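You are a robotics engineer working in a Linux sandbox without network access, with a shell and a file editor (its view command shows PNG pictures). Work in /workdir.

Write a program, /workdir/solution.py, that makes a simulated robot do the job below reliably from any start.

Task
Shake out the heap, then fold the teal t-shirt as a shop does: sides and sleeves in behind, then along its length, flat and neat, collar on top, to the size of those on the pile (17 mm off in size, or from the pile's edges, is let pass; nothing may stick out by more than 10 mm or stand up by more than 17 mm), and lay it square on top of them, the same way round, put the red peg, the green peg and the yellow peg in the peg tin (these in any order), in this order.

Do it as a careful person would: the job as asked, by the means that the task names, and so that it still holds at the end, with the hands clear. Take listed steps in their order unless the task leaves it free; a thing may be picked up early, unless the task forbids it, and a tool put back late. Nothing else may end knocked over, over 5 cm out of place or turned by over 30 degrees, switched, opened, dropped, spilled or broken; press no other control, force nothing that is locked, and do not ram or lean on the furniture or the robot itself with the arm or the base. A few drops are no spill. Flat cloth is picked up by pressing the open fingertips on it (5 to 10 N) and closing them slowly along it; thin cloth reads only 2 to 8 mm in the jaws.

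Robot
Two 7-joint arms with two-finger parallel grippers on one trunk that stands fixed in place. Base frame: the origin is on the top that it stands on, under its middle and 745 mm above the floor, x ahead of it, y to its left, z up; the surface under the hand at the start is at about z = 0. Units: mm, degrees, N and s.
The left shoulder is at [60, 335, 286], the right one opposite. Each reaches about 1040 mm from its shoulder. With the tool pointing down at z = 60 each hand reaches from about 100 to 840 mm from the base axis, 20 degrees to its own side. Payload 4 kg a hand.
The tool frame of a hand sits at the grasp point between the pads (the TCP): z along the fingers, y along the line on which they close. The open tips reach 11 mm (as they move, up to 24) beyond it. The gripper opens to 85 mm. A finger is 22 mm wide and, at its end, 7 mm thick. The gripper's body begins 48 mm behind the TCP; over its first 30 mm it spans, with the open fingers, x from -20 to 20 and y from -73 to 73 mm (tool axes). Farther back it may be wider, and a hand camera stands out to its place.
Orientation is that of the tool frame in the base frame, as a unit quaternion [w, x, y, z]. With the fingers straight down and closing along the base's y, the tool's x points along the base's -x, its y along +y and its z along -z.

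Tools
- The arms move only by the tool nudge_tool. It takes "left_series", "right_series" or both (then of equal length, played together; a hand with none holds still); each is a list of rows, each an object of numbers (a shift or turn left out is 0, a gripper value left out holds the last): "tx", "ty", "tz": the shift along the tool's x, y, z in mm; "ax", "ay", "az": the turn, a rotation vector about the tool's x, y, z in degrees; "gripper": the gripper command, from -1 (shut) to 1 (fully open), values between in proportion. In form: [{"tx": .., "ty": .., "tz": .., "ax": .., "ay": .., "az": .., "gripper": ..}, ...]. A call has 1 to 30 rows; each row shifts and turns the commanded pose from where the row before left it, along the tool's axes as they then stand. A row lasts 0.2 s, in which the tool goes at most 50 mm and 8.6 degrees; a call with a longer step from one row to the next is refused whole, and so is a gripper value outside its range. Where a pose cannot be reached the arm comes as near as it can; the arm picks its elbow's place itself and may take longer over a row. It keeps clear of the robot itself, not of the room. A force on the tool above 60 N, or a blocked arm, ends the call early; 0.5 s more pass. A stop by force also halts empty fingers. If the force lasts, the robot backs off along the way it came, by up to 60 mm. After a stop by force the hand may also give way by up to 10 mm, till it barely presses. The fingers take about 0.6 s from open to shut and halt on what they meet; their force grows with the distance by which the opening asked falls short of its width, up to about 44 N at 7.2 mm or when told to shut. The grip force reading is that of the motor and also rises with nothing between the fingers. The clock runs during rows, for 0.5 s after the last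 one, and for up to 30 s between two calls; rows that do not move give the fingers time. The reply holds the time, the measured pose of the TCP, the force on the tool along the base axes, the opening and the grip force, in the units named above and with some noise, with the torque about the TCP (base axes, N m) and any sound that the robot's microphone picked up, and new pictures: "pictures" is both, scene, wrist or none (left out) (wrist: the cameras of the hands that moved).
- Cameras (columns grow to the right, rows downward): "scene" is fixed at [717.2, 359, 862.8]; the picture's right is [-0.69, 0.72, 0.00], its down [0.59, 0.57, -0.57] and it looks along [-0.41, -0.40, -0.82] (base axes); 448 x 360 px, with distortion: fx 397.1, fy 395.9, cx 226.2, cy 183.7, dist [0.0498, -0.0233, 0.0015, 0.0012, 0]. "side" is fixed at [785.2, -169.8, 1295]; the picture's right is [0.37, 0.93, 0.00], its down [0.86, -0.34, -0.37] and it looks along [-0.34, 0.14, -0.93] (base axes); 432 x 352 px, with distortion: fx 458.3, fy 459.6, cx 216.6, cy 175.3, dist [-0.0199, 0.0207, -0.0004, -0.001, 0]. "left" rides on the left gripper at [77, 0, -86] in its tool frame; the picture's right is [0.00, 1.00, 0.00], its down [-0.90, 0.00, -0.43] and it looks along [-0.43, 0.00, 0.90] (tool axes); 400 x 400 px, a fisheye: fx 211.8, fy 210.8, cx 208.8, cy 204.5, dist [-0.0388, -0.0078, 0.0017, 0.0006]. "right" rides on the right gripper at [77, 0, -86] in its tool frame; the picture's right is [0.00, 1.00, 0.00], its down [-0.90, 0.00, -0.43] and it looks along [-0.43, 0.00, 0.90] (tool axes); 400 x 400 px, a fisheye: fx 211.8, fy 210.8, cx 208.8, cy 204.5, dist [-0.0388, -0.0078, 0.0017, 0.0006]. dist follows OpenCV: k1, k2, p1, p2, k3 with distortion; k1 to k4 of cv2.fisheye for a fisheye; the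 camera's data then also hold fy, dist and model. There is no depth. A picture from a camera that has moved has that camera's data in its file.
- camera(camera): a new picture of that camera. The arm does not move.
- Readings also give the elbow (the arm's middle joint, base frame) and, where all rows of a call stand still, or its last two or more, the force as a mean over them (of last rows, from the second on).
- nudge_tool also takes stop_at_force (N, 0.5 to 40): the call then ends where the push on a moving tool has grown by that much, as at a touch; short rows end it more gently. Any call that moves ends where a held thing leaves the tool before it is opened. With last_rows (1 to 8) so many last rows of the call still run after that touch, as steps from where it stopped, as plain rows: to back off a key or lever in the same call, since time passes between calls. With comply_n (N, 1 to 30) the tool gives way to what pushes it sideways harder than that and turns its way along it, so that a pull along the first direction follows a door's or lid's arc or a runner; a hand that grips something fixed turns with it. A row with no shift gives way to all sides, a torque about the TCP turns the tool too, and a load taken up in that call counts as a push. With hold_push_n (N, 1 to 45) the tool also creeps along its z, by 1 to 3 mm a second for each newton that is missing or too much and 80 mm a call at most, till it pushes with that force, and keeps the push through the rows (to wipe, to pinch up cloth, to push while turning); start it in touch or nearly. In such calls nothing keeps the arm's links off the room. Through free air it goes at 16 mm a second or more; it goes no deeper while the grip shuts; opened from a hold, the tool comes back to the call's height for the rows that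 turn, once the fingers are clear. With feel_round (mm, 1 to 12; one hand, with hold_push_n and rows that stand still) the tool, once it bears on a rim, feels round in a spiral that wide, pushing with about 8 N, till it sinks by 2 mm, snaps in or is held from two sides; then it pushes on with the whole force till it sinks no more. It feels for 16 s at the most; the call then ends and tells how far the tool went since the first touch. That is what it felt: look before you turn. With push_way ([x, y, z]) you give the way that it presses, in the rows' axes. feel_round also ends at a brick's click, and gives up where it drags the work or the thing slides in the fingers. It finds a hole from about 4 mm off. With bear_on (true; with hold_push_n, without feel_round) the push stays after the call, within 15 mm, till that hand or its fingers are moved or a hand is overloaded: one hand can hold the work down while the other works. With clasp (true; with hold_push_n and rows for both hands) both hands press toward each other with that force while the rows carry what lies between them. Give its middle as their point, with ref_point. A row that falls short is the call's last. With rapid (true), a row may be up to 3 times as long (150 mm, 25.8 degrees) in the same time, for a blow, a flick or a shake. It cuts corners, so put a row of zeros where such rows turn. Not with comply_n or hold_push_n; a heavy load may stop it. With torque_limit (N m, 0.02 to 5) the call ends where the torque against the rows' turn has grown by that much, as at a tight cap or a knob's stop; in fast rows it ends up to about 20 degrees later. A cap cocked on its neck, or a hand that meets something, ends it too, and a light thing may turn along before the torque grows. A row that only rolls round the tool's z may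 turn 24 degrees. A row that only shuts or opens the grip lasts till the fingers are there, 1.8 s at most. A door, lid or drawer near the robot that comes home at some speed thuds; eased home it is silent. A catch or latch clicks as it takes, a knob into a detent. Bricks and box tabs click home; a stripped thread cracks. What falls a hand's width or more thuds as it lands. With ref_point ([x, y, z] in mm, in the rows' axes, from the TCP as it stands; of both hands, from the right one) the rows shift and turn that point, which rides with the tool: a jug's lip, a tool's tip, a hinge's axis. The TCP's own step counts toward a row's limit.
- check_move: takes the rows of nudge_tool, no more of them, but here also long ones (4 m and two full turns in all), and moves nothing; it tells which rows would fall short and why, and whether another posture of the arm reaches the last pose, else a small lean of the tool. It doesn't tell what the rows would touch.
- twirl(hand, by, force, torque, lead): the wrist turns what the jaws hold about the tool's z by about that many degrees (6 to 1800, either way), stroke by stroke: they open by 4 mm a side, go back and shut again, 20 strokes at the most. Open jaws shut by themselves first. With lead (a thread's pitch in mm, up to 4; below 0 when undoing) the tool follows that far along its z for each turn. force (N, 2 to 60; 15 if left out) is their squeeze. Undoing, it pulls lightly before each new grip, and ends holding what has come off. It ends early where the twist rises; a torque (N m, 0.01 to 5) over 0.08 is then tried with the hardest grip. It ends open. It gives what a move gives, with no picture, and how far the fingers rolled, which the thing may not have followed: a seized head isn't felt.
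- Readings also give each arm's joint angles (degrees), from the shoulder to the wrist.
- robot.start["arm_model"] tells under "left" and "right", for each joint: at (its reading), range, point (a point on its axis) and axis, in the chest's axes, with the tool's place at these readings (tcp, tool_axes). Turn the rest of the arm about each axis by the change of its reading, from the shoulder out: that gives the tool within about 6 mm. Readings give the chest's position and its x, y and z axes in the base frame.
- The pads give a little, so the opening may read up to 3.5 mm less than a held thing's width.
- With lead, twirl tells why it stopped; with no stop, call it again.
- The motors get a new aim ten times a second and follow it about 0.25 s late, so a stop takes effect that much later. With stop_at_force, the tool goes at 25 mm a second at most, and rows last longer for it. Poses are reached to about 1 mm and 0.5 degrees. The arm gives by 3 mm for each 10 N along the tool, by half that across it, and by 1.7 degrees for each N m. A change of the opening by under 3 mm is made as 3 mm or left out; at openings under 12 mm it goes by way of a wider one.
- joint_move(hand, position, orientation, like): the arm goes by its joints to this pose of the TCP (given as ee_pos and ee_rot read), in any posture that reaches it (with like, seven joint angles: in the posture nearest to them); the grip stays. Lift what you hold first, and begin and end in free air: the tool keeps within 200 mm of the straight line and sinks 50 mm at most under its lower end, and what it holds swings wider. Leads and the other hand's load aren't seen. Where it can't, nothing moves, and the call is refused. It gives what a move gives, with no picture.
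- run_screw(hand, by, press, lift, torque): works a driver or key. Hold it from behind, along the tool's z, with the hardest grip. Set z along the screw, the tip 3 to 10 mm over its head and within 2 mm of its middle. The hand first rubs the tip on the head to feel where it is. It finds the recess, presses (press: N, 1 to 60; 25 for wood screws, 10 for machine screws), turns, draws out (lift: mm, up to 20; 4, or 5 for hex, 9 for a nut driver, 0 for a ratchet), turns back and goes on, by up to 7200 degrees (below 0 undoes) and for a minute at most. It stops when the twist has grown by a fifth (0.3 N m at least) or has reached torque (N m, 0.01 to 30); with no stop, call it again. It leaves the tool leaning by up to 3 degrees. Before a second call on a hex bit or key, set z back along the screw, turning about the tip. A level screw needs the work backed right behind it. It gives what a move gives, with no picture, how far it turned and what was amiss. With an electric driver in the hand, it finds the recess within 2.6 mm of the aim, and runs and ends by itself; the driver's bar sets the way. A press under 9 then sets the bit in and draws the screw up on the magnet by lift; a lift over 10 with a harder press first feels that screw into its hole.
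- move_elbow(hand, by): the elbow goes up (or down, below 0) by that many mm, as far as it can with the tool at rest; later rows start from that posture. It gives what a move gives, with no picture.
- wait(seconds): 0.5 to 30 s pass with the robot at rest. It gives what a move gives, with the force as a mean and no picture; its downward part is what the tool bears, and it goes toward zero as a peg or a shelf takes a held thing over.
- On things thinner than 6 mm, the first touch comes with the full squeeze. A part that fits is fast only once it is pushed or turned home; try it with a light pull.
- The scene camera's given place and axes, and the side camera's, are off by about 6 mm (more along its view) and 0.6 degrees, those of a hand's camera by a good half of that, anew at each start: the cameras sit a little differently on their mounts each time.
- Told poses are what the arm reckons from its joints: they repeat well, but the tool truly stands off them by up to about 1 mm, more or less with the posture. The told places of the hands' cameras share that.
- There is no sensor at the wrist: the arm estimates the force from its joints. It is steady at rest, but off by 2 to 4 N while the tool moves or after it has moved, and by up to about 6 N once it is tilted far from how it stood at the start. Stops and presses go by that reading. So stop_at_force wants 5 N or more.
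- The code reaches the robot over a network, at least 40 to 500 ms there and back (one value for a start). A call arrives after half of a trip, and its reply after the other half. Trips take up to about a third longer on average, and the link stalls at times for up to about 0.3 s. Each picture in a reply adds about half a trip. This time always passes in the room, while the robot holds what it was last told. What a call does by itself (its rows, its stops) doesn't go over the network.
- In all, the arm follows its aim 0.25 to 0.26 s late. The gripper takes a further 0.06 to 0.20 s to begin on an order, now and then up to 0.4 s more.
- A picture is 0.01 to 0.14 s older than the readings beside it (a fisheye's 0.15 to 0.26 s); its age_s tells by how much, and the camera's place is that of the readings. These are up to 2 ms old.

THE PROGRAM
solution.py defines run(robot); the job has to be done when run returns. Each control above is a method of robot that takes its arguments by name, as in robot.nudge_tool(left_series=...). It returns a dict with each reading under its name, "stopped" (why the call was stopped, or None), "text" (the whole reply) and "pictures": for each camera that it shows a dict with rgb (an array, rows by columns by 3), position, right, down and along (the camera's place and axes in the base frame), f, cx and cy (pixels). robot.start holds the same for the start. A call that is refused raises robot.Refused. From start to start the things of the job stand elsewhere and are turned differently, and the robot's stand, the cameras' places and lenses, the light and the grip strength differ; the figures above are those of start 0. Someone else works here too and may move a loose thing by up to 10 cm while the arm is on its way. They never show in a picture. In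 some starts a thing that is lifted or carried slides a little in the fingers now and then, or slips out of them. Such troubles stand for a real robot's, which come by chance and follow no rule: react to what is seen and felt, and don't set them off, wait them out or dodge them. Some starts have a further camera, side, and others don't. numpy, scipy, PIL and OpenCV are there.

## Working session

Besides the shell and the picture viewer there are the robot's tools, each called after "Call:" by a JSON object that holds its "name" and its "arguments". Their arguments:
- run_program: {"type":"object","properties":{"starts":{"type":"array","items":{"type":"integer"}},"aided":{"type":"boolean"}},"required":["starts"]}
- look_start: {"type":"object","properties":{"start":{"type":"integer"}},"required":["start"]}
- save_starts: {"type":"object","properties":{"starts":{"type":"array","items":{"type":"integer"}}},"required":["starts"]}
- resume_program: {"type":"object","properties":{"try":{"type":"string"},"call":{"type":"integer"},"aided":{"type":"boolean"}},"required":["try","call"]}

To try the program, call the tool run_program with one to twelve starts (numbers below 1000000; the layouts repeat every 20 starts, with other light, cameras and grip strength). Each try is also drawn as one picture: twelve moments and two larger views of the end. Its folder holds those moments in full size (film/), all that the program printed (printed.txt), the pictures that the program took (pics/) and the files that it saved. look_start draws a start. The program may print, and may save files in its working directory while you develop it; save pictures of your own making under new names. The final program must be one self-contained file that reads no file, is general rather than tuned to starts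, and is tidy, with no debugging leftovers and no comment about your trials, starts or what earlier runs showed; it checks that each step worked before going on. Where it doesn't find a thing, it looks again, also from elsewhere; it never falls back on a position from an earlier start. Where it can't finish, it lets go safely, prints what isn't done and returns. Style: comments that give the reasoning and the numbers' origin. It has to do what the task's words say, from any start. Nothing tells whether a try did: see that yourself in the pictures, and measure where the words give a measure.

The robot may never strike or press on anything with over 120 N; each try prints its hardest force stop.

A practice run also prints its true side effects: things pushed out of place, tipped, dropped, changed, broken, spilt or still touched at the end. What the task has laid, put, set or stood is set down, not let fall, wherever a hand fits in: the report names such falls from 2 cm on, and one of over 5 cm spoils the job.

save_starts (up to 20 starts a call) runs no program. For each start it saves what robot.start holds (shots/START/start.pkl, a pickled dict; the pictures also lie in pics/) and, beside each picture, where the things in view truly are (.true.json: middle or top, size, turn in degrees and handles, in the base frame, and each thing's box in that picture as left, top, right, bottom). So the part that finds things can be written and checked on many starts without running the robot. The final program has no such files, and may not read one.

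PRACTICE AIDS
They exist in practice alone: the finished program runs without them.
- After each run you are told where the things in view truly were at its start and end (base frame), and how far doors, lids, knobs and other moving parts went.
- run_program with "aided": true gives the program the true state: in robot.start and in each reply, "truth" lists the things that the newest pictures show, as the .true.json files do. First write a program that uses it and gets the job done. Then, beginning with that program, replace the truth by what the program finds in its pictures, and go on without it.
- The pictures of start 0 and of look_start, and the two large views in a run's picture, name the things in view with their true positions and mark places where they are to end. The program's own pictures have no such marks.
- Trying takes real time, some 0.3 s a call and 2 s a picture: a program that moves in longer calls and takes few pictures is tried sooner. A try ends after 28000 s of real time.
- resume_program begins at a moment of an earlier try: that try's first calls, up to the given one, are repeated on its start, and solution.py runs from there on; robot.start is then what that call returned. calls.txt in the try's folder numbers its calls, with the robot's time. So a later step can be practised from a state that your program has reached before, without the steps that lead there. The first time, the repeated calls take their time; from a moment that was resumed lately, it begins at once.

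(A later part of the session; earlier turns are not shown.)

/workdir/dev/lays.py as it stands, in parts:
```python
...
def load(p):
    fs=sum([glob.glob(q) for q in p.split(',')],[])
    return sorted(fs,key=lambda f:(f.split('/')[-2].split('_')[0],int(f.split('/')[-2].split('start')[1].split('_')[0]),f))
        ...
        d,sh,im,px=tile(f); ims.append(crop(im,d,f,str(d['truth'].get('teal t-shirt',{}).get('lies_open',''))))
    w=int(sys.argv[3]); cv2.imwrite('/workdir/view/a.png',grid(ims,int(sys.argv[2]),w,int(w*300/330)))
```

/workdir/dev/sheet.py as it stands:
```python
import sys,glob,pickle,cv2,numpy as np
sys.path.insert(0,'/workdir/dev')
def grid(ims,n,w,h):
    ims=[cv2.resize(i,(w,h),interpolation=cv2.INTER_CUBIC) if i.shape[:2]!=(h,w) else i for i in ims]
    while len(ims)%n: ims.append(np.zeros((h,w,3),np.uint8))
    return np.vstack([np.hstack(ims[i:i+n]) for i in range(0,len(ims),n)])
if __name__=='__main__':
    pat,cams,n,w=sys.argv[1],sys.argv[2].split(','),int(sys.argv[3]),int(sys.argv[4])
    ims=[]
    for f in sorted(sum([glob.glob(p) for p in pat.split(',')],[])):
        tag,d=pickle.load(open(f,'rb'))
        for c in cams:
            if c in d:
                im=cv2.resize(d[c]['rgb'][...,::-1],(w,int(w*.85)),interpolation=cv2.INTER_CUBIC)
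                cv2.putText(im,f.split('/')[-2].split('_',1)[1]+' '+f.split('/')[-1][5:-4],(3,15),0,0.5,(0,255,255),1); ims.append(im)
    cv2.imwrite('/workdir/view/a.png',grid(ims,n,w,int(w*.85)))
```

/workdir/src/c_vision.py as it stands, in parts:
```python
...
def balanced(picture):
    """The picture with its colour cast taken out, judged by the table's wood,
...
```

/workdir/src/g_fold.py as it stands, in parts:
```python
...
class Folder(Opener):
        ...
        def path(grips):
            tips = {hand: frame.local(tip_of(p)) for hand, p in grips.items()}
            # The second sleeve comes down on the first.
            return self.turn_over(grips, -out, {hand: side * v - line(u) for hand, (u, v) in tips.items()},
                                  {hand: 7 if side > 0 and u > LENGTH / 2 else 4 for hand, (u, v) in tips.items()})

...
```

Call:
{"name": "run_program", "arguments": {"starts": [1005,1007,1008,1011,1012,1013,1014,1015,1016,1017,1018,1019]}}

```text
start 1005: the program ran to its end; ended at 426 s after 148 calls; force stops 0; side effects: none; picture: runs/015_start1005/film.png
truly, at the start (base frame, mm): teal t-shirt middle [460.0, -33.0, 35.0], its own corners (two of the hem, then the upper outer ends) [[453.0, -77.0, 1.0], [433.0, -27.0, 2.0], [451.0, 82.0, 1.0], [518.0, -73.0, 1.0]], the middle of its top edge [461.0, -4.0, 56.0], 18% lying open; red peg middle [624.0, -390.0, 16.0], turned 179.0 degrees; peg tin top [613.0, -480.0, 13.0], turned 175.0 degrees; green peg middle [625.0, -336.0, 16.0], turned 172.0 degrees; yellow peg middle [625.0, -282.0, 16.0], turned -5.0 degrees; folded pink t-shirt middle [358.0, -421.0, 40.0], turned 107.0 degrees; folded yellow t-shirt middle [345.0, -421.0, 19.0], turned 104.0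 degrees; linen board middle [350.0, -419.0, 5.0], turned 106.0 degrees; peg tin middle [613.0, -480.0, 27.0], turned 175.0 degrees; peg board middle [620.0, -396.0, 5.0], turned 85.0 degrees
truly, at the end (base frame, mm): teal t-shirt middle [367.0, -415.0, 63.0], its own corners (two of the hem, then the upper outer ends) [[307.0, -482.0, 60.0], [292.0, -368.0, 54.0], [319.0, -388.0, 66.0], [356.0, -477.0, 60.0]], the middle of its top edge [246.0, -449.0, 51.0], 29% lying open; red peg middle [616.0, -453.0, 20.0], turned 175.0 degrees; peg tin top [613.0, -480.0, 13.0], turned 175.0 degrees; green peg middle [611.0, -481.0, 20.0], turned 175.0 degrees; yellow peg middle [609.0, -510.0, 20.0], turned -6.0 degrees; folded pink t-shirt middle [358.0, -421.0, 40.0], turned 107.0 degrees; folded yellow t-shirt middle [345.0, -421.0, 19.0], turned 104.0 degrees; linen board middle [351.0, -419.0, 5.0], turned 106.0 degrees; washing tray middle [290.0, 339.0, 30.0], turned -175.0 degrees; peg tin middle [613.0, -480.0, 27.0], turned 175.0 degrees; peg board middle [620.0, -396.0, 5.0], turned 85.0 degrees
Trying again: the right hand got too little cloth
The shirt lies on the pile: size 2 mm, edges 10 mm, sticks out 4 mm, stands up 10 mm
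The shirt lies on the pile: size 2 mm, edges 10 mm, sticks out 3 mm, stands up 10 mm

start 1007: the program ran to its end; ended at 439 s after 171 calls; force stops 0; side effects: none; picture: runs/015_start1007/film.png
truly, at the start (base frame, mm): teal t-shirt middle [460.0, 193.0, 35.0], its own corners (two of the hem, then the upper outer ends) [[467.0, 237.0, 1.0], [487.0, 187.0, 2.0], [470.0, 77.0, 1.0], [402.0, 232.0, 1.0]], the middle of its top edge [459.0, 163.0, 56.0], 18% lying open; red peg middle [663.0, -147.0, 7.0], turned -93.0 degrees; peg tin top [588.0, -266.0, 13.0], turned -175.0 degrees; green peg middle [576.0, -122.0, 16.0], turned -178.0 degrees; yellow peg middle [593.0, -4.0, 7.0], turned 7.0 degrees; folded pink t-shirt middle [342.0, -104.0, 40.0], turned 94.0 degrees; folded yellow t-shirt middle [329.0, -99.0, 19.0], turned 91.0 degrees; linen board middle [335.0, -101.0, 5.0], turned 93.0 degrees; peg board middle [581.0, -182.0, 5.0], turned 95.0 degrees; peg tin middle [588.0, -266.0, 27.0], turned -175.0 degrees; washing tray middle [271.0, 548.0, 30.0], turned -179.0 degrees
truly, at the end (base frame, mm): teal t-shirt middle [350.0, -105.0, 63.0], its own corners (two of the hem, then the upper outer ends) [[250.0, -157.0, 59.0], [265.0, -72.0, 65.0], [329.0, -165.0, 59.0], [344.0, -94.0, 61.0]], the middle of its top edge [232.0, -104.0, 52.0], 26% lying open; red peg middle [588.0, -253.0, 20.0], turned -176.0 degrees; peg tin top [589.0, -269.0, 13.0], turned -176.0 degrees; green peg middle [591.0, -270.0, 20.0], turned -176.0 degrees; yellow peg middle [592.0, -288.0, 20.0], turned 5.0 degrees; washing tray middle [271.0, 548.0, 30.0], turned -179.0 degrees; peg tin middle [589.0, -269.0, 27.0], turned -176.0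 degrees; folded pink t-shirt middle [342.0, -104.0, 40.0], turned 94.0 degrees; peg board middle [581.0, -182.0, 5.0], turned 95.0 degrees
Trying again: the left hand got too little cloth
The shirt lies on the pile: size 3 mm, edges 5 mm, sticks out 5 mm, stands up 10 mm
The shirt lies on the pile: size 3 mm, edges 6 mm, sticks out 5 mm, stands up 11 mm

start 1008: the program ran to its end; ended at 2003 s after 762 calls; force stops 0; side effects: none; picture: runs/015_start1008/film.png
truly, at the start (base frame, mm): teal t-shirt middle [413.0, -61.0, 32.0], its own corners (two of the hem, then the upper outer ends) [[334.0, -66.0, 1.0], [406.0, -57.0, 1.0], [462.0, -159.0, 1.0], [358.0, 16.0, 1.0]], the middle of its top edge [497.0, -83.0, 5.0], 21% lying open; red peg middle [551.0, -447.0, 16.0], turned -176.0 degrees; peg tin top [547.0, -538.0, 13.0], turned 180.0 degrees; green peg middle [548.0, -393.0, 16.0], turned 177.0 degrees; yellow peg middle [525.0, -318.0, 16.0], turned -53.0 degrees; peg tin middle [547.0, -538.0, 27.0], turned 180.0 degrees; folded pink t-shirt middle [328.0, -353.0, 40.0], turned 89.0 degrees; peg board middle [547.0, -453.0, 5.0], turned 90.0 degrees; folded yellow t-shirt middle [317.0, -342.0, 19.0], turned 86.0 degrees; linen board middle [321.0, -349.0, 5.0], turned 87.0 degrees
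truly, at the end (base frame, mm): teal t-shirt middle [334.0, -354.0, 62.0], its own corners (two of the hem, then the upper outer ends) [[259.0, -394.0, 64.0], [239.0, -303.0, 59.0], [295.0, -393.0, 67.0], [303.0, -305.0, 70.0]], the middle of its top edge [218.0, -361.0, 52.0], 28% lying open; red peg middle [551.0, -509.0, 20.0], turned 180.0 degrees; peg tin top [548.0, -537.0, 13.0], turned 180.0 degrees; green peg middle [550.0, -539.0, 20.0], turned -180.0 degrees; yellow peg middle [551.0, -562.0, 20.0], turned 0.0 degrees; folded pink t-shirt middle [327.0, -352.0, 40.0], turned 89.0 degrees; folded yellow t-shirt middle [317.0, -342.0, 19.0], turned 86.0 degrees; linen board middle [321.0, -349.0, 5.0], turned 87.0 degrees; peg board middle [547.0, -453.0, 5.0], turned 90.0 degrees; peg tin middle [548.0, -537.0, 27.0], turned 180.0 degrees; washing tray middle [284.0, 256.0, 30.0], turned 175.0 degrees
Folding anew: the shirt on the pile is amiss: size 3 mm, edges 14 mm, sticks out 3 mm, stands up 12 mm
Folding anew: the shirt on the pile is amiss: size 30 mm, edges 16 mm, sticks out 8 mm, stands up 19 mm
Trying again: the cloth has slipped from the right hand
Folding anew: the shirt on the pile is amiss: size 32 mm, edges 86 mm, sticks out 15 mm, stands up 23 mm
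Trying again: the right hand got too little cloth
The shirt lies on the pile: size 5 mm, edges 6 mm, sticks out 2 mm, stands up 8 mm
The shirt lies on the pile: size 5 mm, edges 6 mm, sticks out 2 mm, stands up 9 mm

start 1011: the program ran to its end; ended at 703 s after 258 calls; force stops 0; side effects: none; picture: runs/015_start1011/film.png
truly, at the start (base frame, mm): teal t-shirt middle [463.0, -11.0, 32.0], its own corners (two of the hem, then the upper outer ends) [[384.0, -16.0, 1.0], [456.0, -7.0, 1.0], [512.0, -109.0, 1.0], [408.0, 66.0, 1.0]], the middle of its top edge [547.0, -33.0, 5.0], 21% lying open; red peg middle [613.0, -385.0, 16.0], turned -174.0 degrees; peg tin top [613.0, -476.0, 13.0], turned -178.0 degrees; green peg middle [660.0, -336.0, 16.0], turned -14.0 degrees; yellow peg middle [631.0, -235.0, 7.0], turned -178.0 degrees; folded pink t-shirt middle [334.0, -352.0, 40.0], turned 119.0 degrees; folded yellow t-shirt middle [322.0, -347.0, 19.0], turned 116.0 degrees; linen board middle [326.0, -352.0, 5.0], turned 117.0 degrees; peg board middle [609.0, -391.0, 5.0], turned 92.0 degrees; peg tin middle [613.0, -476.0, 27.0], turned -178.0 degrees
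truly, at the end (base frame, mm): teal t-shirt middle [332.0, -350.0, 62.0], its own corners (two of the hem, then the upper outer ends) [[291.0, -430.0, 52.0], [245.0, -319.0, 56.0], [318.0, -399.0, 60.0], [280.0, -385.0, 65.0]], the middle of its top edge [219.0, -397.0, 39.0], 30% lying open; red peg middle [615.0, -458.0, 20.0], turned -178.0 degrees; peg tin top [613.0, -478.0, 13.0], turned -178.0 degrees; green peg middle [616.0, -478.0, 20.0], turned 3.0 degrees; yellow peg middle [616.0, -501.0, 20.0], turned -178.0 degrees; folded pink t-shirt middle [334.0, -352.0, 40.0], turned 119.0 degrees; folded yellow t-shirt middle [322.0, -347.0, 19.0], turned 116.0 degrees; linen board middle [326.0, -353.0, 5.0], turned 117.0 degrees; washing tray middle [286.0, 327.0, 30.0], turned -170.0 degrees; peg tin middle [613.0, -478.0, 27.0], turned -178.0 degrees; peg board middle [609.0, -391.0, 5.0], turned 92.0 degrees
Folding anew: the shirt on the pile is amiss: size 28 mm, edges 19 mm, sticks out 10 mm, stands up 21 mm
The shirt lies on the pile: size 12 mm, edges 11 mm, sticks out 5 mm, stands up 11 mm
The shirt lies on the pile: size 11 mm, edges 11 mm, sticks out 4 mm, stands up 11 mm

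start 1012: the program ran to its end; ended at 434 s after 162 calls; force stops 0; side effects: none; picture: runs/015_start1012/film.png
truly, at the start (base frame, mm): teal t-shirt middle [460.0, -57.0, 35.0], its own corners (two of the hem, then the upper outer ends) [[467.0, -13.0, 1.0], [487.0, -63.0, 2.0], [469.0, -173.0, 1.0], [402.0, -18.0, 1.0]], the middle of its top edge [459.0, -87.0, 56.0], 18% lying open; red peg middle [611.0, -421.0, 16.0], turned -172.0 degrees; peg tin top [614.0, -512.0, 13.0], turned -176.0 degrees; green peg middle [622.0, -371.0, 16.0], turned -158.0 degrees; yellow peg middle [596.0, -314.0, 16.0], turned 4.0 degrees; folded pink t-shirt middle [335.0, -477.0, 40.0], turned 119.0 degrees; folded yellow t-shirt middle [323.0, -472.0, 19.0], turned 117.0 degrees; linen board middle [327.0, -477.0, 5.0], turned 118.0 degrees; peg tin middle [614.0, -512.0, 27.0], turned -176.0 degrees; peg board middle [608.0, -427.0, 5.0], turned 94.0 degrees
truly, at the end (base frame, mm): teal t-shirt middle [341.0, -474.0, 62.0], its own corners (two of the hem, then the upper outer ends) [[292.0, -556.0, 52.0], [249.0, -457.0, 54.0], [336.0, -507.0, 62.0], [278.0, -457.0, 74.0]], the middle of its top edge [225.0, -529.0, 49.0], 31% lying open; red peg middle [613.0, -486.0, 20.0], turned -175.0 degrees; peg tin top [614.0, -511.0, 13.0], turned -176.0 degrees; green peg middle [614.0, -519.0, 20.0], turned -176.0 degrees; yellow peg middle [615.0, -540.0, 20.0], turned 4.0 degrees; folded pink t-shirt middle [335.0, -477.0, 40.0], turned 119.0 degrees; folded yellow t-shirt middle [323.0, -472.0, 19.0], turned 117.0 degrees; linen board middle [327.0, -477.0, 5.0], turned 118.0 degrees; washing tray middle [319.0, 277.0, 30.0],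 turned -169.0 degrees; peg tin middle [614.0, -511.0, 27.0], turned -176.0 degrees; peg board middle [608.0, -427.0, 5.0], turned 94.0 degrees
Trying again: the left hand got too little cloth
The shirt lies on the pile: size 10 mm, edges 11 mm, sticks out 2 mm, stands up 10 mm
The shirt lies on the pile: size 10 mm, edges 11 mm, sticks out 2 mm, stands up 10 mm

start 1013: the program ran to its end; ended at 544 s after 220 calls; force stops 0; side effects: none; picture: runs/015_start1013/film.png
truly, at the start (base frame, mm): teal t-shirt middle [460.0, -7.0, 35.0], its own corners (two of the hem, then the upper outer ends) [[467.0, 37.0, 1.0], [487.0, -13.0, 2.0], [469.0, -123.0, 1.0], [402.0, 32.0, 1.0]], the middle of its top edge [459.0, -37.0, 56.0], 18% lying open; red peg middle [701.0, -330.0, 7.0], turned -88.0 degrees; peg tin top [612.0, -452.0, 13.0], turned -177.0 degrees; green peg middle [557.0, -310.0, 16.0], turned -164.0 degrees; yellow peg middle [643.0, -236.0, 16.0], turned 168.0 degrees; folded pink t-shirt middle [356.0, -364.0, 40.0], turned 100.0 degrees; folded yellow t-shirt middle [343.0, -364.0, 19.0], turned 98.0 degrees; linen board middle [349.0, -362.0, 5.0], turned 99.0 degrees; peg board middle [608.0, -367.0, 5.0], turned 93.0 degrees; peg tin middle [612.0, -452.0, 27.0], turned -177.0 degrees
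truly, at the end (base frame, mm): teal t-shirt middle [365.0, -357.0, 63.0], its own corners (two of the hem, then the upper outer ends) [[322.0, -433.0, 55.0], [285.0, -305.0, 53.0], [358.0, -369.0, 61.0], [302.0, -334.0, 69.0]], the middle of its top edge [237.0, -389.0, 43.0], 30% lying open; red peg middle [610.0, -430.0, 20.0], turned 1.0 degrees; peg tin top [612.0, -451.0, 13.0], turned -178.0 degrees; green peg middle [614.0, -472.0, 20.0], turned -179.0 degrees; yellow peg middle [614.0, -450.0, 20.0], turned -180.0 degrees; folded pink t-shirt middle [356.0, -364.0, 40.0], turned 100.0 degrees; folded yellow t-shirt middle [343.0, -364.0, 19.0], turned 98.0 degrees; linen board middle [349.0, -361.0, 5.0], turned 99.0 degrees; washing tray middle [322.0, 340.0, 30.0], turned 168.0 degrees; peg tin middle [612.0, -451.0, 27.0], turned -178.0 degrees; peg board middle [608.0, -367.0, 5.0], turned 93.0 degrees
Trying again: the left hand got too little cloth
The shirt lies on the pile: size 10 mm, edges 9 mm, sticks out 5 mm, stands up 12 mm
Trying again: the yellow peg is not in the fingers
The shirt lies on the pile: size 10 mm, edges 9 mm, sticks out 4 mm, stands up 13 mm

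start 1014: the program ran to its end; ended at 432 s after 165 calls; force stops 0; side effects: none; picture: runs/015_start1014/film.png
truly, at the start (base frame, mm): teal t-shirt middle [457.0, -29.0, 32.0], its own corners (two of the hem, then the upper outer ends) [[536.0, -25.0, 1.0], [464.0, -34.0, 1.0], [408.0, 69.0, 1.0], [512.0, -106.0, 1.0]], the middle of its top edge [373.0, -7.0, 5.0], 21% lying open; red peg middle [557.0, -354.0, 16.0], turned 135.0 degrees; peg tin top [603.0, -470.0, 13.0], turned -179.0 degrees; green peg middle [665.0, -287.0, 16.0], turned -92.0 degrees; yellow peg middle [596.0, -271.0, 16.0], turned 1.0 degrees; folded pink t-shirt middle [360.0, -378.0, 40.0], turned 87.0 degrees; folded yellow t-shirt middle [350.0, -367.0, 19.0], turned 85.0 degrees; linen board middle [353.0, -374.0, 5.0], turned 86.0 degrees; peg tin middle [603.0, -470.0, 27.0], turned -179.0 degrees; peg board middle [602.0, -385.0, 5.0], turned 91.0 degrees
truly, at the end (base frame, mm): teal t-shirt middle [365.0, -378.0, 63.0], its own corners (two of the hem, then the upper outer ends) [[278.0, -416.0, 54.0], [276.0, -334.0, 55.0], [368.0, -383.0, 63.0], [333.0, -352.0, 67.0]], the middle of its top edge [249.0, -367.0, 52.0], 28% lying open; red peg middle [607.0, -441.0, 20.0], turned 180.0 degrees; peg tin top [603.0, -468.0, 13.0], turned -179.0 degrees; green peg middle [604.0, -468.0, 20.0], turned -180.0 degrees; yellow peg middle [603.0, -496.0, 20.0], turned 4.0 degrees; folded pink t-shirt middle [360.0, -378.0, 40.0], turned 88.0 degrees; folded yellow t-shirt middle [350.0, -367.0, 19.0], turned 85.0 degrees; linen board middle [353.0, -374.0, 5.0], turned 86.0 degrees; washing tray middle [349.0, 309.0, 30.0], turned -169.0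 degrees; peg tin middle [603.0, -468.0, 27.0], turned -179.0 degrees; peg board middle [601.0, -385.0, 5.0], turned 91.0 degrees
The shirt lies on the pile: size 5 mm, edges 6 mm, sticks out 3 mm, stands up 9 mm
The shirt lies on the pile: size 5 mm, edges 6 mm, sticks out 5 mm, stands up 10 mm

start 1015: the program ran to its end; ended at 970 s after 335 calls; force stops 0; side effects: none; picture: runs/015_start1015/film.png
truly, at the start (base frame, mm): teal t-shirt middle [460.0, -7.0, 35.0], its own corners (two of the hem, then the upper outer ends) [[467.0, 37.0, 1.0], [487.0, -13.0, 2.0], [469.0, -123.0, 1.0], [402.0, 32.0, 1.0]], the middle of its top edge [459.0, -37.0, 56.0], 18% lying open; red peg middle [562.0, -405.0, 16.0], turned 15.0 degrees; peg tin top [614.0, -478.0, 13.0], turned -176.0 degrees; green peg middle [568.0, -362.0, 16.0], turned 2.0 degrees; yellow peg middle [635.0, -257.0, 16.0], turned 125.0 degrees; folded pink t-shirt middle [348.0, -373.0, 40.0], turned 88.0 degrees; folded yellow t-shirt middle [338.0, -363.0, 19.0], turned 86.0 degrees; linen board middle [342.0, -369.0, 5.0], turned 87.0 degrees; peg tin middle [614.0, -478.0, 27.0], turned -176.0 degrees; peg board middle [608.0, -394.0, 5.0], turned 94.0 degrees
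truly, at the end (base frame, mm): teal t-shirt middle [355.0, -373.0, 62.0], its own corners (two of the hem, then the upper outer ends) [[257.0, -408.0, 66.0], [274.0, -332.0, 71.0], [309.0, -364.0, 56.0], [330.0, -402.0, 60.0]], the middle of its top edge [247.0, -363.0, 54.0], 27% lying open; red peg middle [613.0, -454.0, 20.0], turned 4.0 degrees; peg tin top [614.0, -476.0, 13.0], turned -176.0 degrees; green peg middle [615.0, -472.0, 20.0], turned 4.0 degrees; yellow peg middle [616.0, -497.0, 20.0], turned -177.0 degrees; folded pink t-shirt middle [348.0, -373.0, 40.0], turned 88.0 degrees; folded yellow t-shirt middle [338.0, -363.0, 19.0], turned 86.0 degrees; linen board middle [342.0, -369.0, 5.0], turned 87.0 degrees; washing tray middle [302.0, 339.0, 30.0], turned -172.0 degrees; peg tin middle [614.0, -476.0, 27.0], turned -176.0 degrees; peg board middle [608.0, -394.0, 5.0], turned 94.0 degrees
Trying again: the cloth has slipped from the left hand
Trying again: a move stopped in row 1 (left hand): the held thing left the tool; the commanded pose is now the measured one
Folding anew: the shirt on the pile is amiss: size 36 mm, edges 22 mm, sticks out 9 mm, stands up 8 mm
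Trying again: the cloth has slipped from the right hand
The shirt lies on the pile: size 4 mm, edges 8 mm, sticks out 6 mm, stands up 10 mm
The shirt lies on the pile: size 3 mm, edges 8 mm, sticks out 6 mm, stands up 10 mm

start 1016: the program ran to its end; ended at 410 s after 170 calls; force stops 0; side effects: none; picture: runs/015_start1016/film.png
truly, at the start (base frame, mm): teal t-shirt middle [457.0, 21.0, 32.0], its own corners (two of the hem, then the upper outer ends) [[536.0, 25.0, 1.0], [464.0, 16.0, 1.0], [408.0, 119.0, 1.0], [512.0, -56.0, 1.0]], the middle of its top edge [373.0, 43.0, 5.0], 21% lying open; red peg middle [621.0, -317.0, 16.0], turned -9.0 degrees; peg tin top [583.0, -413.0, 13.0], turned 176.0 degrees; green peg middle [527.0, -280.0, 16.0], turned 102.0 degrees; yellow peg middle [659.0, -208.0, 16.0], turned 78.0 degrees; folded pink t-shirt middle [333.0, -239.0, 40.0], turned 90.0 degrees; folded yellow t-shirt middle [322.0, -230.0, 19.0], turned 87.0 degrees; linen board middle [326.0, -236.0, 5.0], turned 88.0 degrees; peg tin middle [583.0, -413.0, 27.0], turned 176.0 degrees; peg board middle [589.0, -328.0, 5.0], turned 86.0 degrees
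truly, at the end (base frame, mm): teal t-shirt middle [338.0, -239.0, 62.0], its own corners (two of the hem, then the upper outer ends) [[246.0, -289.0, 55.0], [250.0, -201.0, 55.0], [330.0, -278.0, 64.0], [321.0, -201.0, 66.0]], the middle of its top edge [220.0, -221.0, 50.0], 27% lying open; red peg middle [585.0, -391.0, 20.0], turned -5.0 degrees; peg tin top [583.0, -418.0, 13.0], turned 176.0 degrees; green peg middle [579.0, -441.0, 20.0], turned 174.0 degrees; yellow peg middle [583.0, -417.0, 20.0], turned -5.0 degrees; washing tray middle [340.0, 371.0, 30.0], turned 171.0 degrees; folded pink t-shirt middle [333.0, -239.0, 40.0], turned 90.0 degrees; peg tin middle [583.0, -418.0, 27.0], turned 176.0 degrees; folded yellow t-shirt middle [322.0, -230.0, 19.0], turned 87.0 degrees; linen board middle [326.0, -236.0, 5.0], turned 89.0 degrees; peg board middle [591.0, -328.0, 5.0], turned 85.0 degrees
The shirt lies on the pile: size 3 mm, edges 8 mm, sticks out 4 mm, stands up 7 mm
Trying again: the yellow peg is not in the fingers
The shirt lies on the pile: size 2 mm, edges 8 mm, sticks out 5 mm, stands up 8 mm

start 1017: the program ran to its end; ended at 385 s after 149 calls; force stops 0; side effects: none; picture: runs/015_start1017/film.png
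truly, at the start (base frame, mm): teal t-shirt middle [460.0, 43.0, 35.0], its own corners (two of the hem, then the upper outer ends) [[467.0, 87.0, 1.0], [487.0, 37.0, 2.0], [469.0, -73.0, 1.0], [402.0, 83.0, 1.0]], the middle of its top edge [459.0, 13.0, 56.0], 18% lying open; red peg middle [584.0, -343.0, 16.0], turned 3.0 degrees; peg tin top [606.0, -416.0, 13.0], turned -179.0 degrees; green peg middle [651.0, -262.0, 16.0], turned -153.0 degrees; yellow peg middle [597.0, -217.0, 16.0], turned 1.0 degrees; peg tin middle [606.0, -416.0, 27.0], turned -179.0 degrees; peg board middle [604.0, -331.0, 5.0], turned 91.0 degrees; folded pink t-shirt middle [373.0, -245.0, 40.0], turned 89.0 degrees; folded yellow t-shirt middle [363.0, -236.0, 19.0], turned 87.0 degrees; linen board middle [366.0, -242.0, 5.0], turned 88.0 degrees
truly, at the end (base frame, mm): teal t-shirt middle [383.0, -247.0, 62.0], its own corners (two of the hem, then the upper outer ends) [[289.0, -298.0, 59.0], [288.0, -196.0, 56.0], [358.0, -293.0, 63.0], [335.0, -218.0, 62.0]], the middle of its top edge [269.0, -236.0, 52.0], 27% lying open; red peg middle [606.0, -392.0, 20.0], turned 2.0 degrees; peg tin top [606.0, -418.0, 13.0], turned -178.0 degrees; green peg middle [609.0, -420.0, 20.0], turned -178.0 degrees; yellow peg middle [608.0, -446.0, 20.0], turned 3.0 degrees; washing tray middle [334.0, 383.0, 30.0], turned -172.0 degrees; folded pink t-shirt middle [373.0, -245.0, 40.0], turned 89.0 degrees; folded yellow t-shirt middle [363.0, -236.0, 19.0], turned 87.0 degrees; peg tin middle [606.0, -418.0, 27.0], turned -178.0 degrees; linen board middle [366.0, -242.0, 5.0], turned 88.0 degrees; peg board middle [604.0, -331.0, 5.0], turned 91.0 degrees
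Trying again: the left hand got too little cloth
The shirt lies on the pile: size 2 mm, edges 4 mm, sticks out 4 mm, stands up 9 mm
The shirt lies on the pile: size 2 mm, edges 4 mm, sticks out 4 mm, stands up 9 mm

start 1018: the program ran to its end; ended at 372 s after 139 calls; force stops 0; side effects: none; picture: runs/015_start1018/film.png
truly, at the start (base frame, mm): teal t-shirt middle [407.0, -79.0, 32.0], its own corners (two of the hem, then the upper outer ends) [[486.0, -75.0, 1.0], [414.0, -84.0, 1.0], [358.0, 19.0, 1.0], [462.0, -156.0, 1.0]], the middle of its top edge [323.0, -57.0, 5.0], 21% lying open; red peg middle [622.0, -398.0, 16.0], turned 3.0 degrees; peg tin top [507.0, -486.0, 13.0], turned 91.0 degrees; green peg middle [557.0, -360.0, 16.0], turned 177.0 degrees; yellow peg middle [604.0, -307.0, 16.0], turned 17.0 degrees; folded pink t-shirt middle [298.0, -416.0, 40.0], turned 98.0 degrees; peg tin middle [507.0, -486.0, 27.0], turned 91.0 degrees; folded yellow t-shirt middle [285.0, -416.0, 19.0], turned 96.0 degrees; linen board middle [291.0, -414.0, 5.0], turned 97.0 degrees; peg board middle [557.0, -420.0, 5.0], turned 90.0 degrees
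truly, at the end (base frame, mm): teal t-shirt middle [306.0, -420.0, 63.0], its own corners (two of the hem, then the upper outer ends) [[204.0, -496.0, 57.0], [205.0, -392.0, 56.0], [301.0, -416.0, 59.0], [263.0, -397.0, 63.0]], the middle of its top edge [198.0, -441.0, 52.0], 27% lying open; red peg middle [525.0, -487.0, 20.0], turned -90.0 degrees; peg tin top [504.0, -486.0, 13.0], turned 90.0 degrees; green peg middle [503.0, -486.0, 20.0], turned 90.0 degrees; yellow peg middle [469.0, -486.0, 20.0], turned -90.0 degrees; folded pink t-shirt middle [299.0, -416.0, 40.0], turned 98.0 degrees; peg tin middle [504.0, -486.0, 27.0], turned 90.0 degrees; folded yellow t-shirt middle [285.0, -416.0, 19.0], turned 96.0 degrees; linen board middle [291.0, -414.0, 5.0], turned 97.0 degrees; peg board middle [557.0, -420.0, 5.0], turned 90.0 degrees; washing tray middle [290.0, 288.0, 30.0], turned -174.0 degrees
The shirt lies on the pile: size 3 mm, edges 9 mm, sticks out 3 mm, stands up 10 mm
The shirt lies on the pile: size 3 mm, edges 9 mm, sticks out 4 mm, stands up 16 mm

start 1019: the program ran to its end; ended at 437 s after 169 calls; force stops 0; side effects: none; picture: runs/015_start1019/film.png
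truly, at the start (base frame, mm): teal t-shirt middle [460.0, 43.0, 35.0], its own corners (two of the hem, then the upper outer ends) [[467.0, 87.0, 1.0], [487.0, 37.0, 2.0], [469.0, -73.0, 1.0], [402.0, 82.0, 1.0]], the middle of its top edge [459.0, 13.0, 56.0], 18% lying open; red peg middle [618.0, -295.0, 16.0], turned -177.0 degrees; peg tin top [612.0, -386.0, 13.0], turned 179.0 degrees; green peg middle [664.0, -243.0, 16.0], turned 27.0 degrees; yellow peg middle [612.0, -187.0, 16.0], turned -1.0 degrees; folded pink t-shirt middle [347.0, -292.0, 40.0], turned 109.0 degrees; folded yellow t-shirt middle [334.0, -291.0, 19.0], turned 106.0 degrees; linen board middle [340.0, -291.0, 5.0], turned 108.0 degrees; peg tin middle [612.0, -386.0, 27.0], turned 179.0 degrees; peg board middle [614.0, -301.0, 5.0], turned 89.0 degrees
truly, at the end (base frame, mm): teal t-shirt middle [355.0, -289.0, 63.0], its own corners (two of the hem, then the upper outer ends) [[287.0, -347.0, 53.0], [258.0, -287.0, 58.0], [369.0, -307.0, 64.0], [298.0, -271.0, 74.0]], the middle of its top edge [239.0, -320.0, 52.0], 28% lying open; red peg middle [614.0, -366.0, 20.0], turned 180.0 degrees; peg tin top [612.0, -387.0, 13.0], turned 179.0 degrees; green peg middle [612.0, -389.0, 20.0], turned 1.0 degrees; yellow peg middle [616.0, -410.0, 20.0], turned 1.0 degrees; folded pink t-shirt middle [348.0, -292.0, 40.0], turned 109.0 degrees; washing tray middle [282.0, 388.0, 30.0], turned 174.0 degrees; folded yellow t-shirt middle [334.0, -291.0, 19.0], turned 106.0 degrees; linen board middle [340.0, -291.0, 5.0], turned 108.0 degrees; peg tin middle [612.0, -387.0, 27.0], turned 179.0 degrees; peg board middle [614.0, -301.0, 5.0], turned 89.0 degrees
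Trying again: the left hand got too little cloth
Trying again: the left hand got too little cloth
The shirt lies on the pile: size 6 mm, edges 6 mm, sticks out 3 mm, stands up 10 mm
The shirt lies on the pile: size 6 mm, edges 6 mm, sticks out 3 mm, stands up 10 mm
```

```bash
cd /workdir
python3 - <<'E'
import cv2,glob,sys,json,numpy as np
sys.path.insert(0,'dev')
from lays import *
def pic(f):
    j=json.load(open(f[:-4]+'.json')); p={k:(np.array(v) if isinstance(v,list) else v) for k,v in j.items()}; p['rgb']=cv2.imread(f)[...,::-1].copy(); return balanced(p)
ims=[]
for d in sorted(glob.glob('runs/015_*')):
    fs=sorted(glob.glob(d+'/pics/*_right.png'),key=lambda f:int(f.split('/')[-1].split('_')[0]))[-4:]
    for f in (fs[0],fs[2]):
        im=cv2.imread(f)[20:300,60:360]; im=np.clip(im*(150/np.median(im)),0,255).astype(np.uint8)
        ims.append(cv2.putText(im.copy(),d[-4:],(3,15),0,.5,(0,0,255),1))
cv2.imwrite('view/a.png',grid(ims,6,330,308))
E
```

```text
(no output)
```

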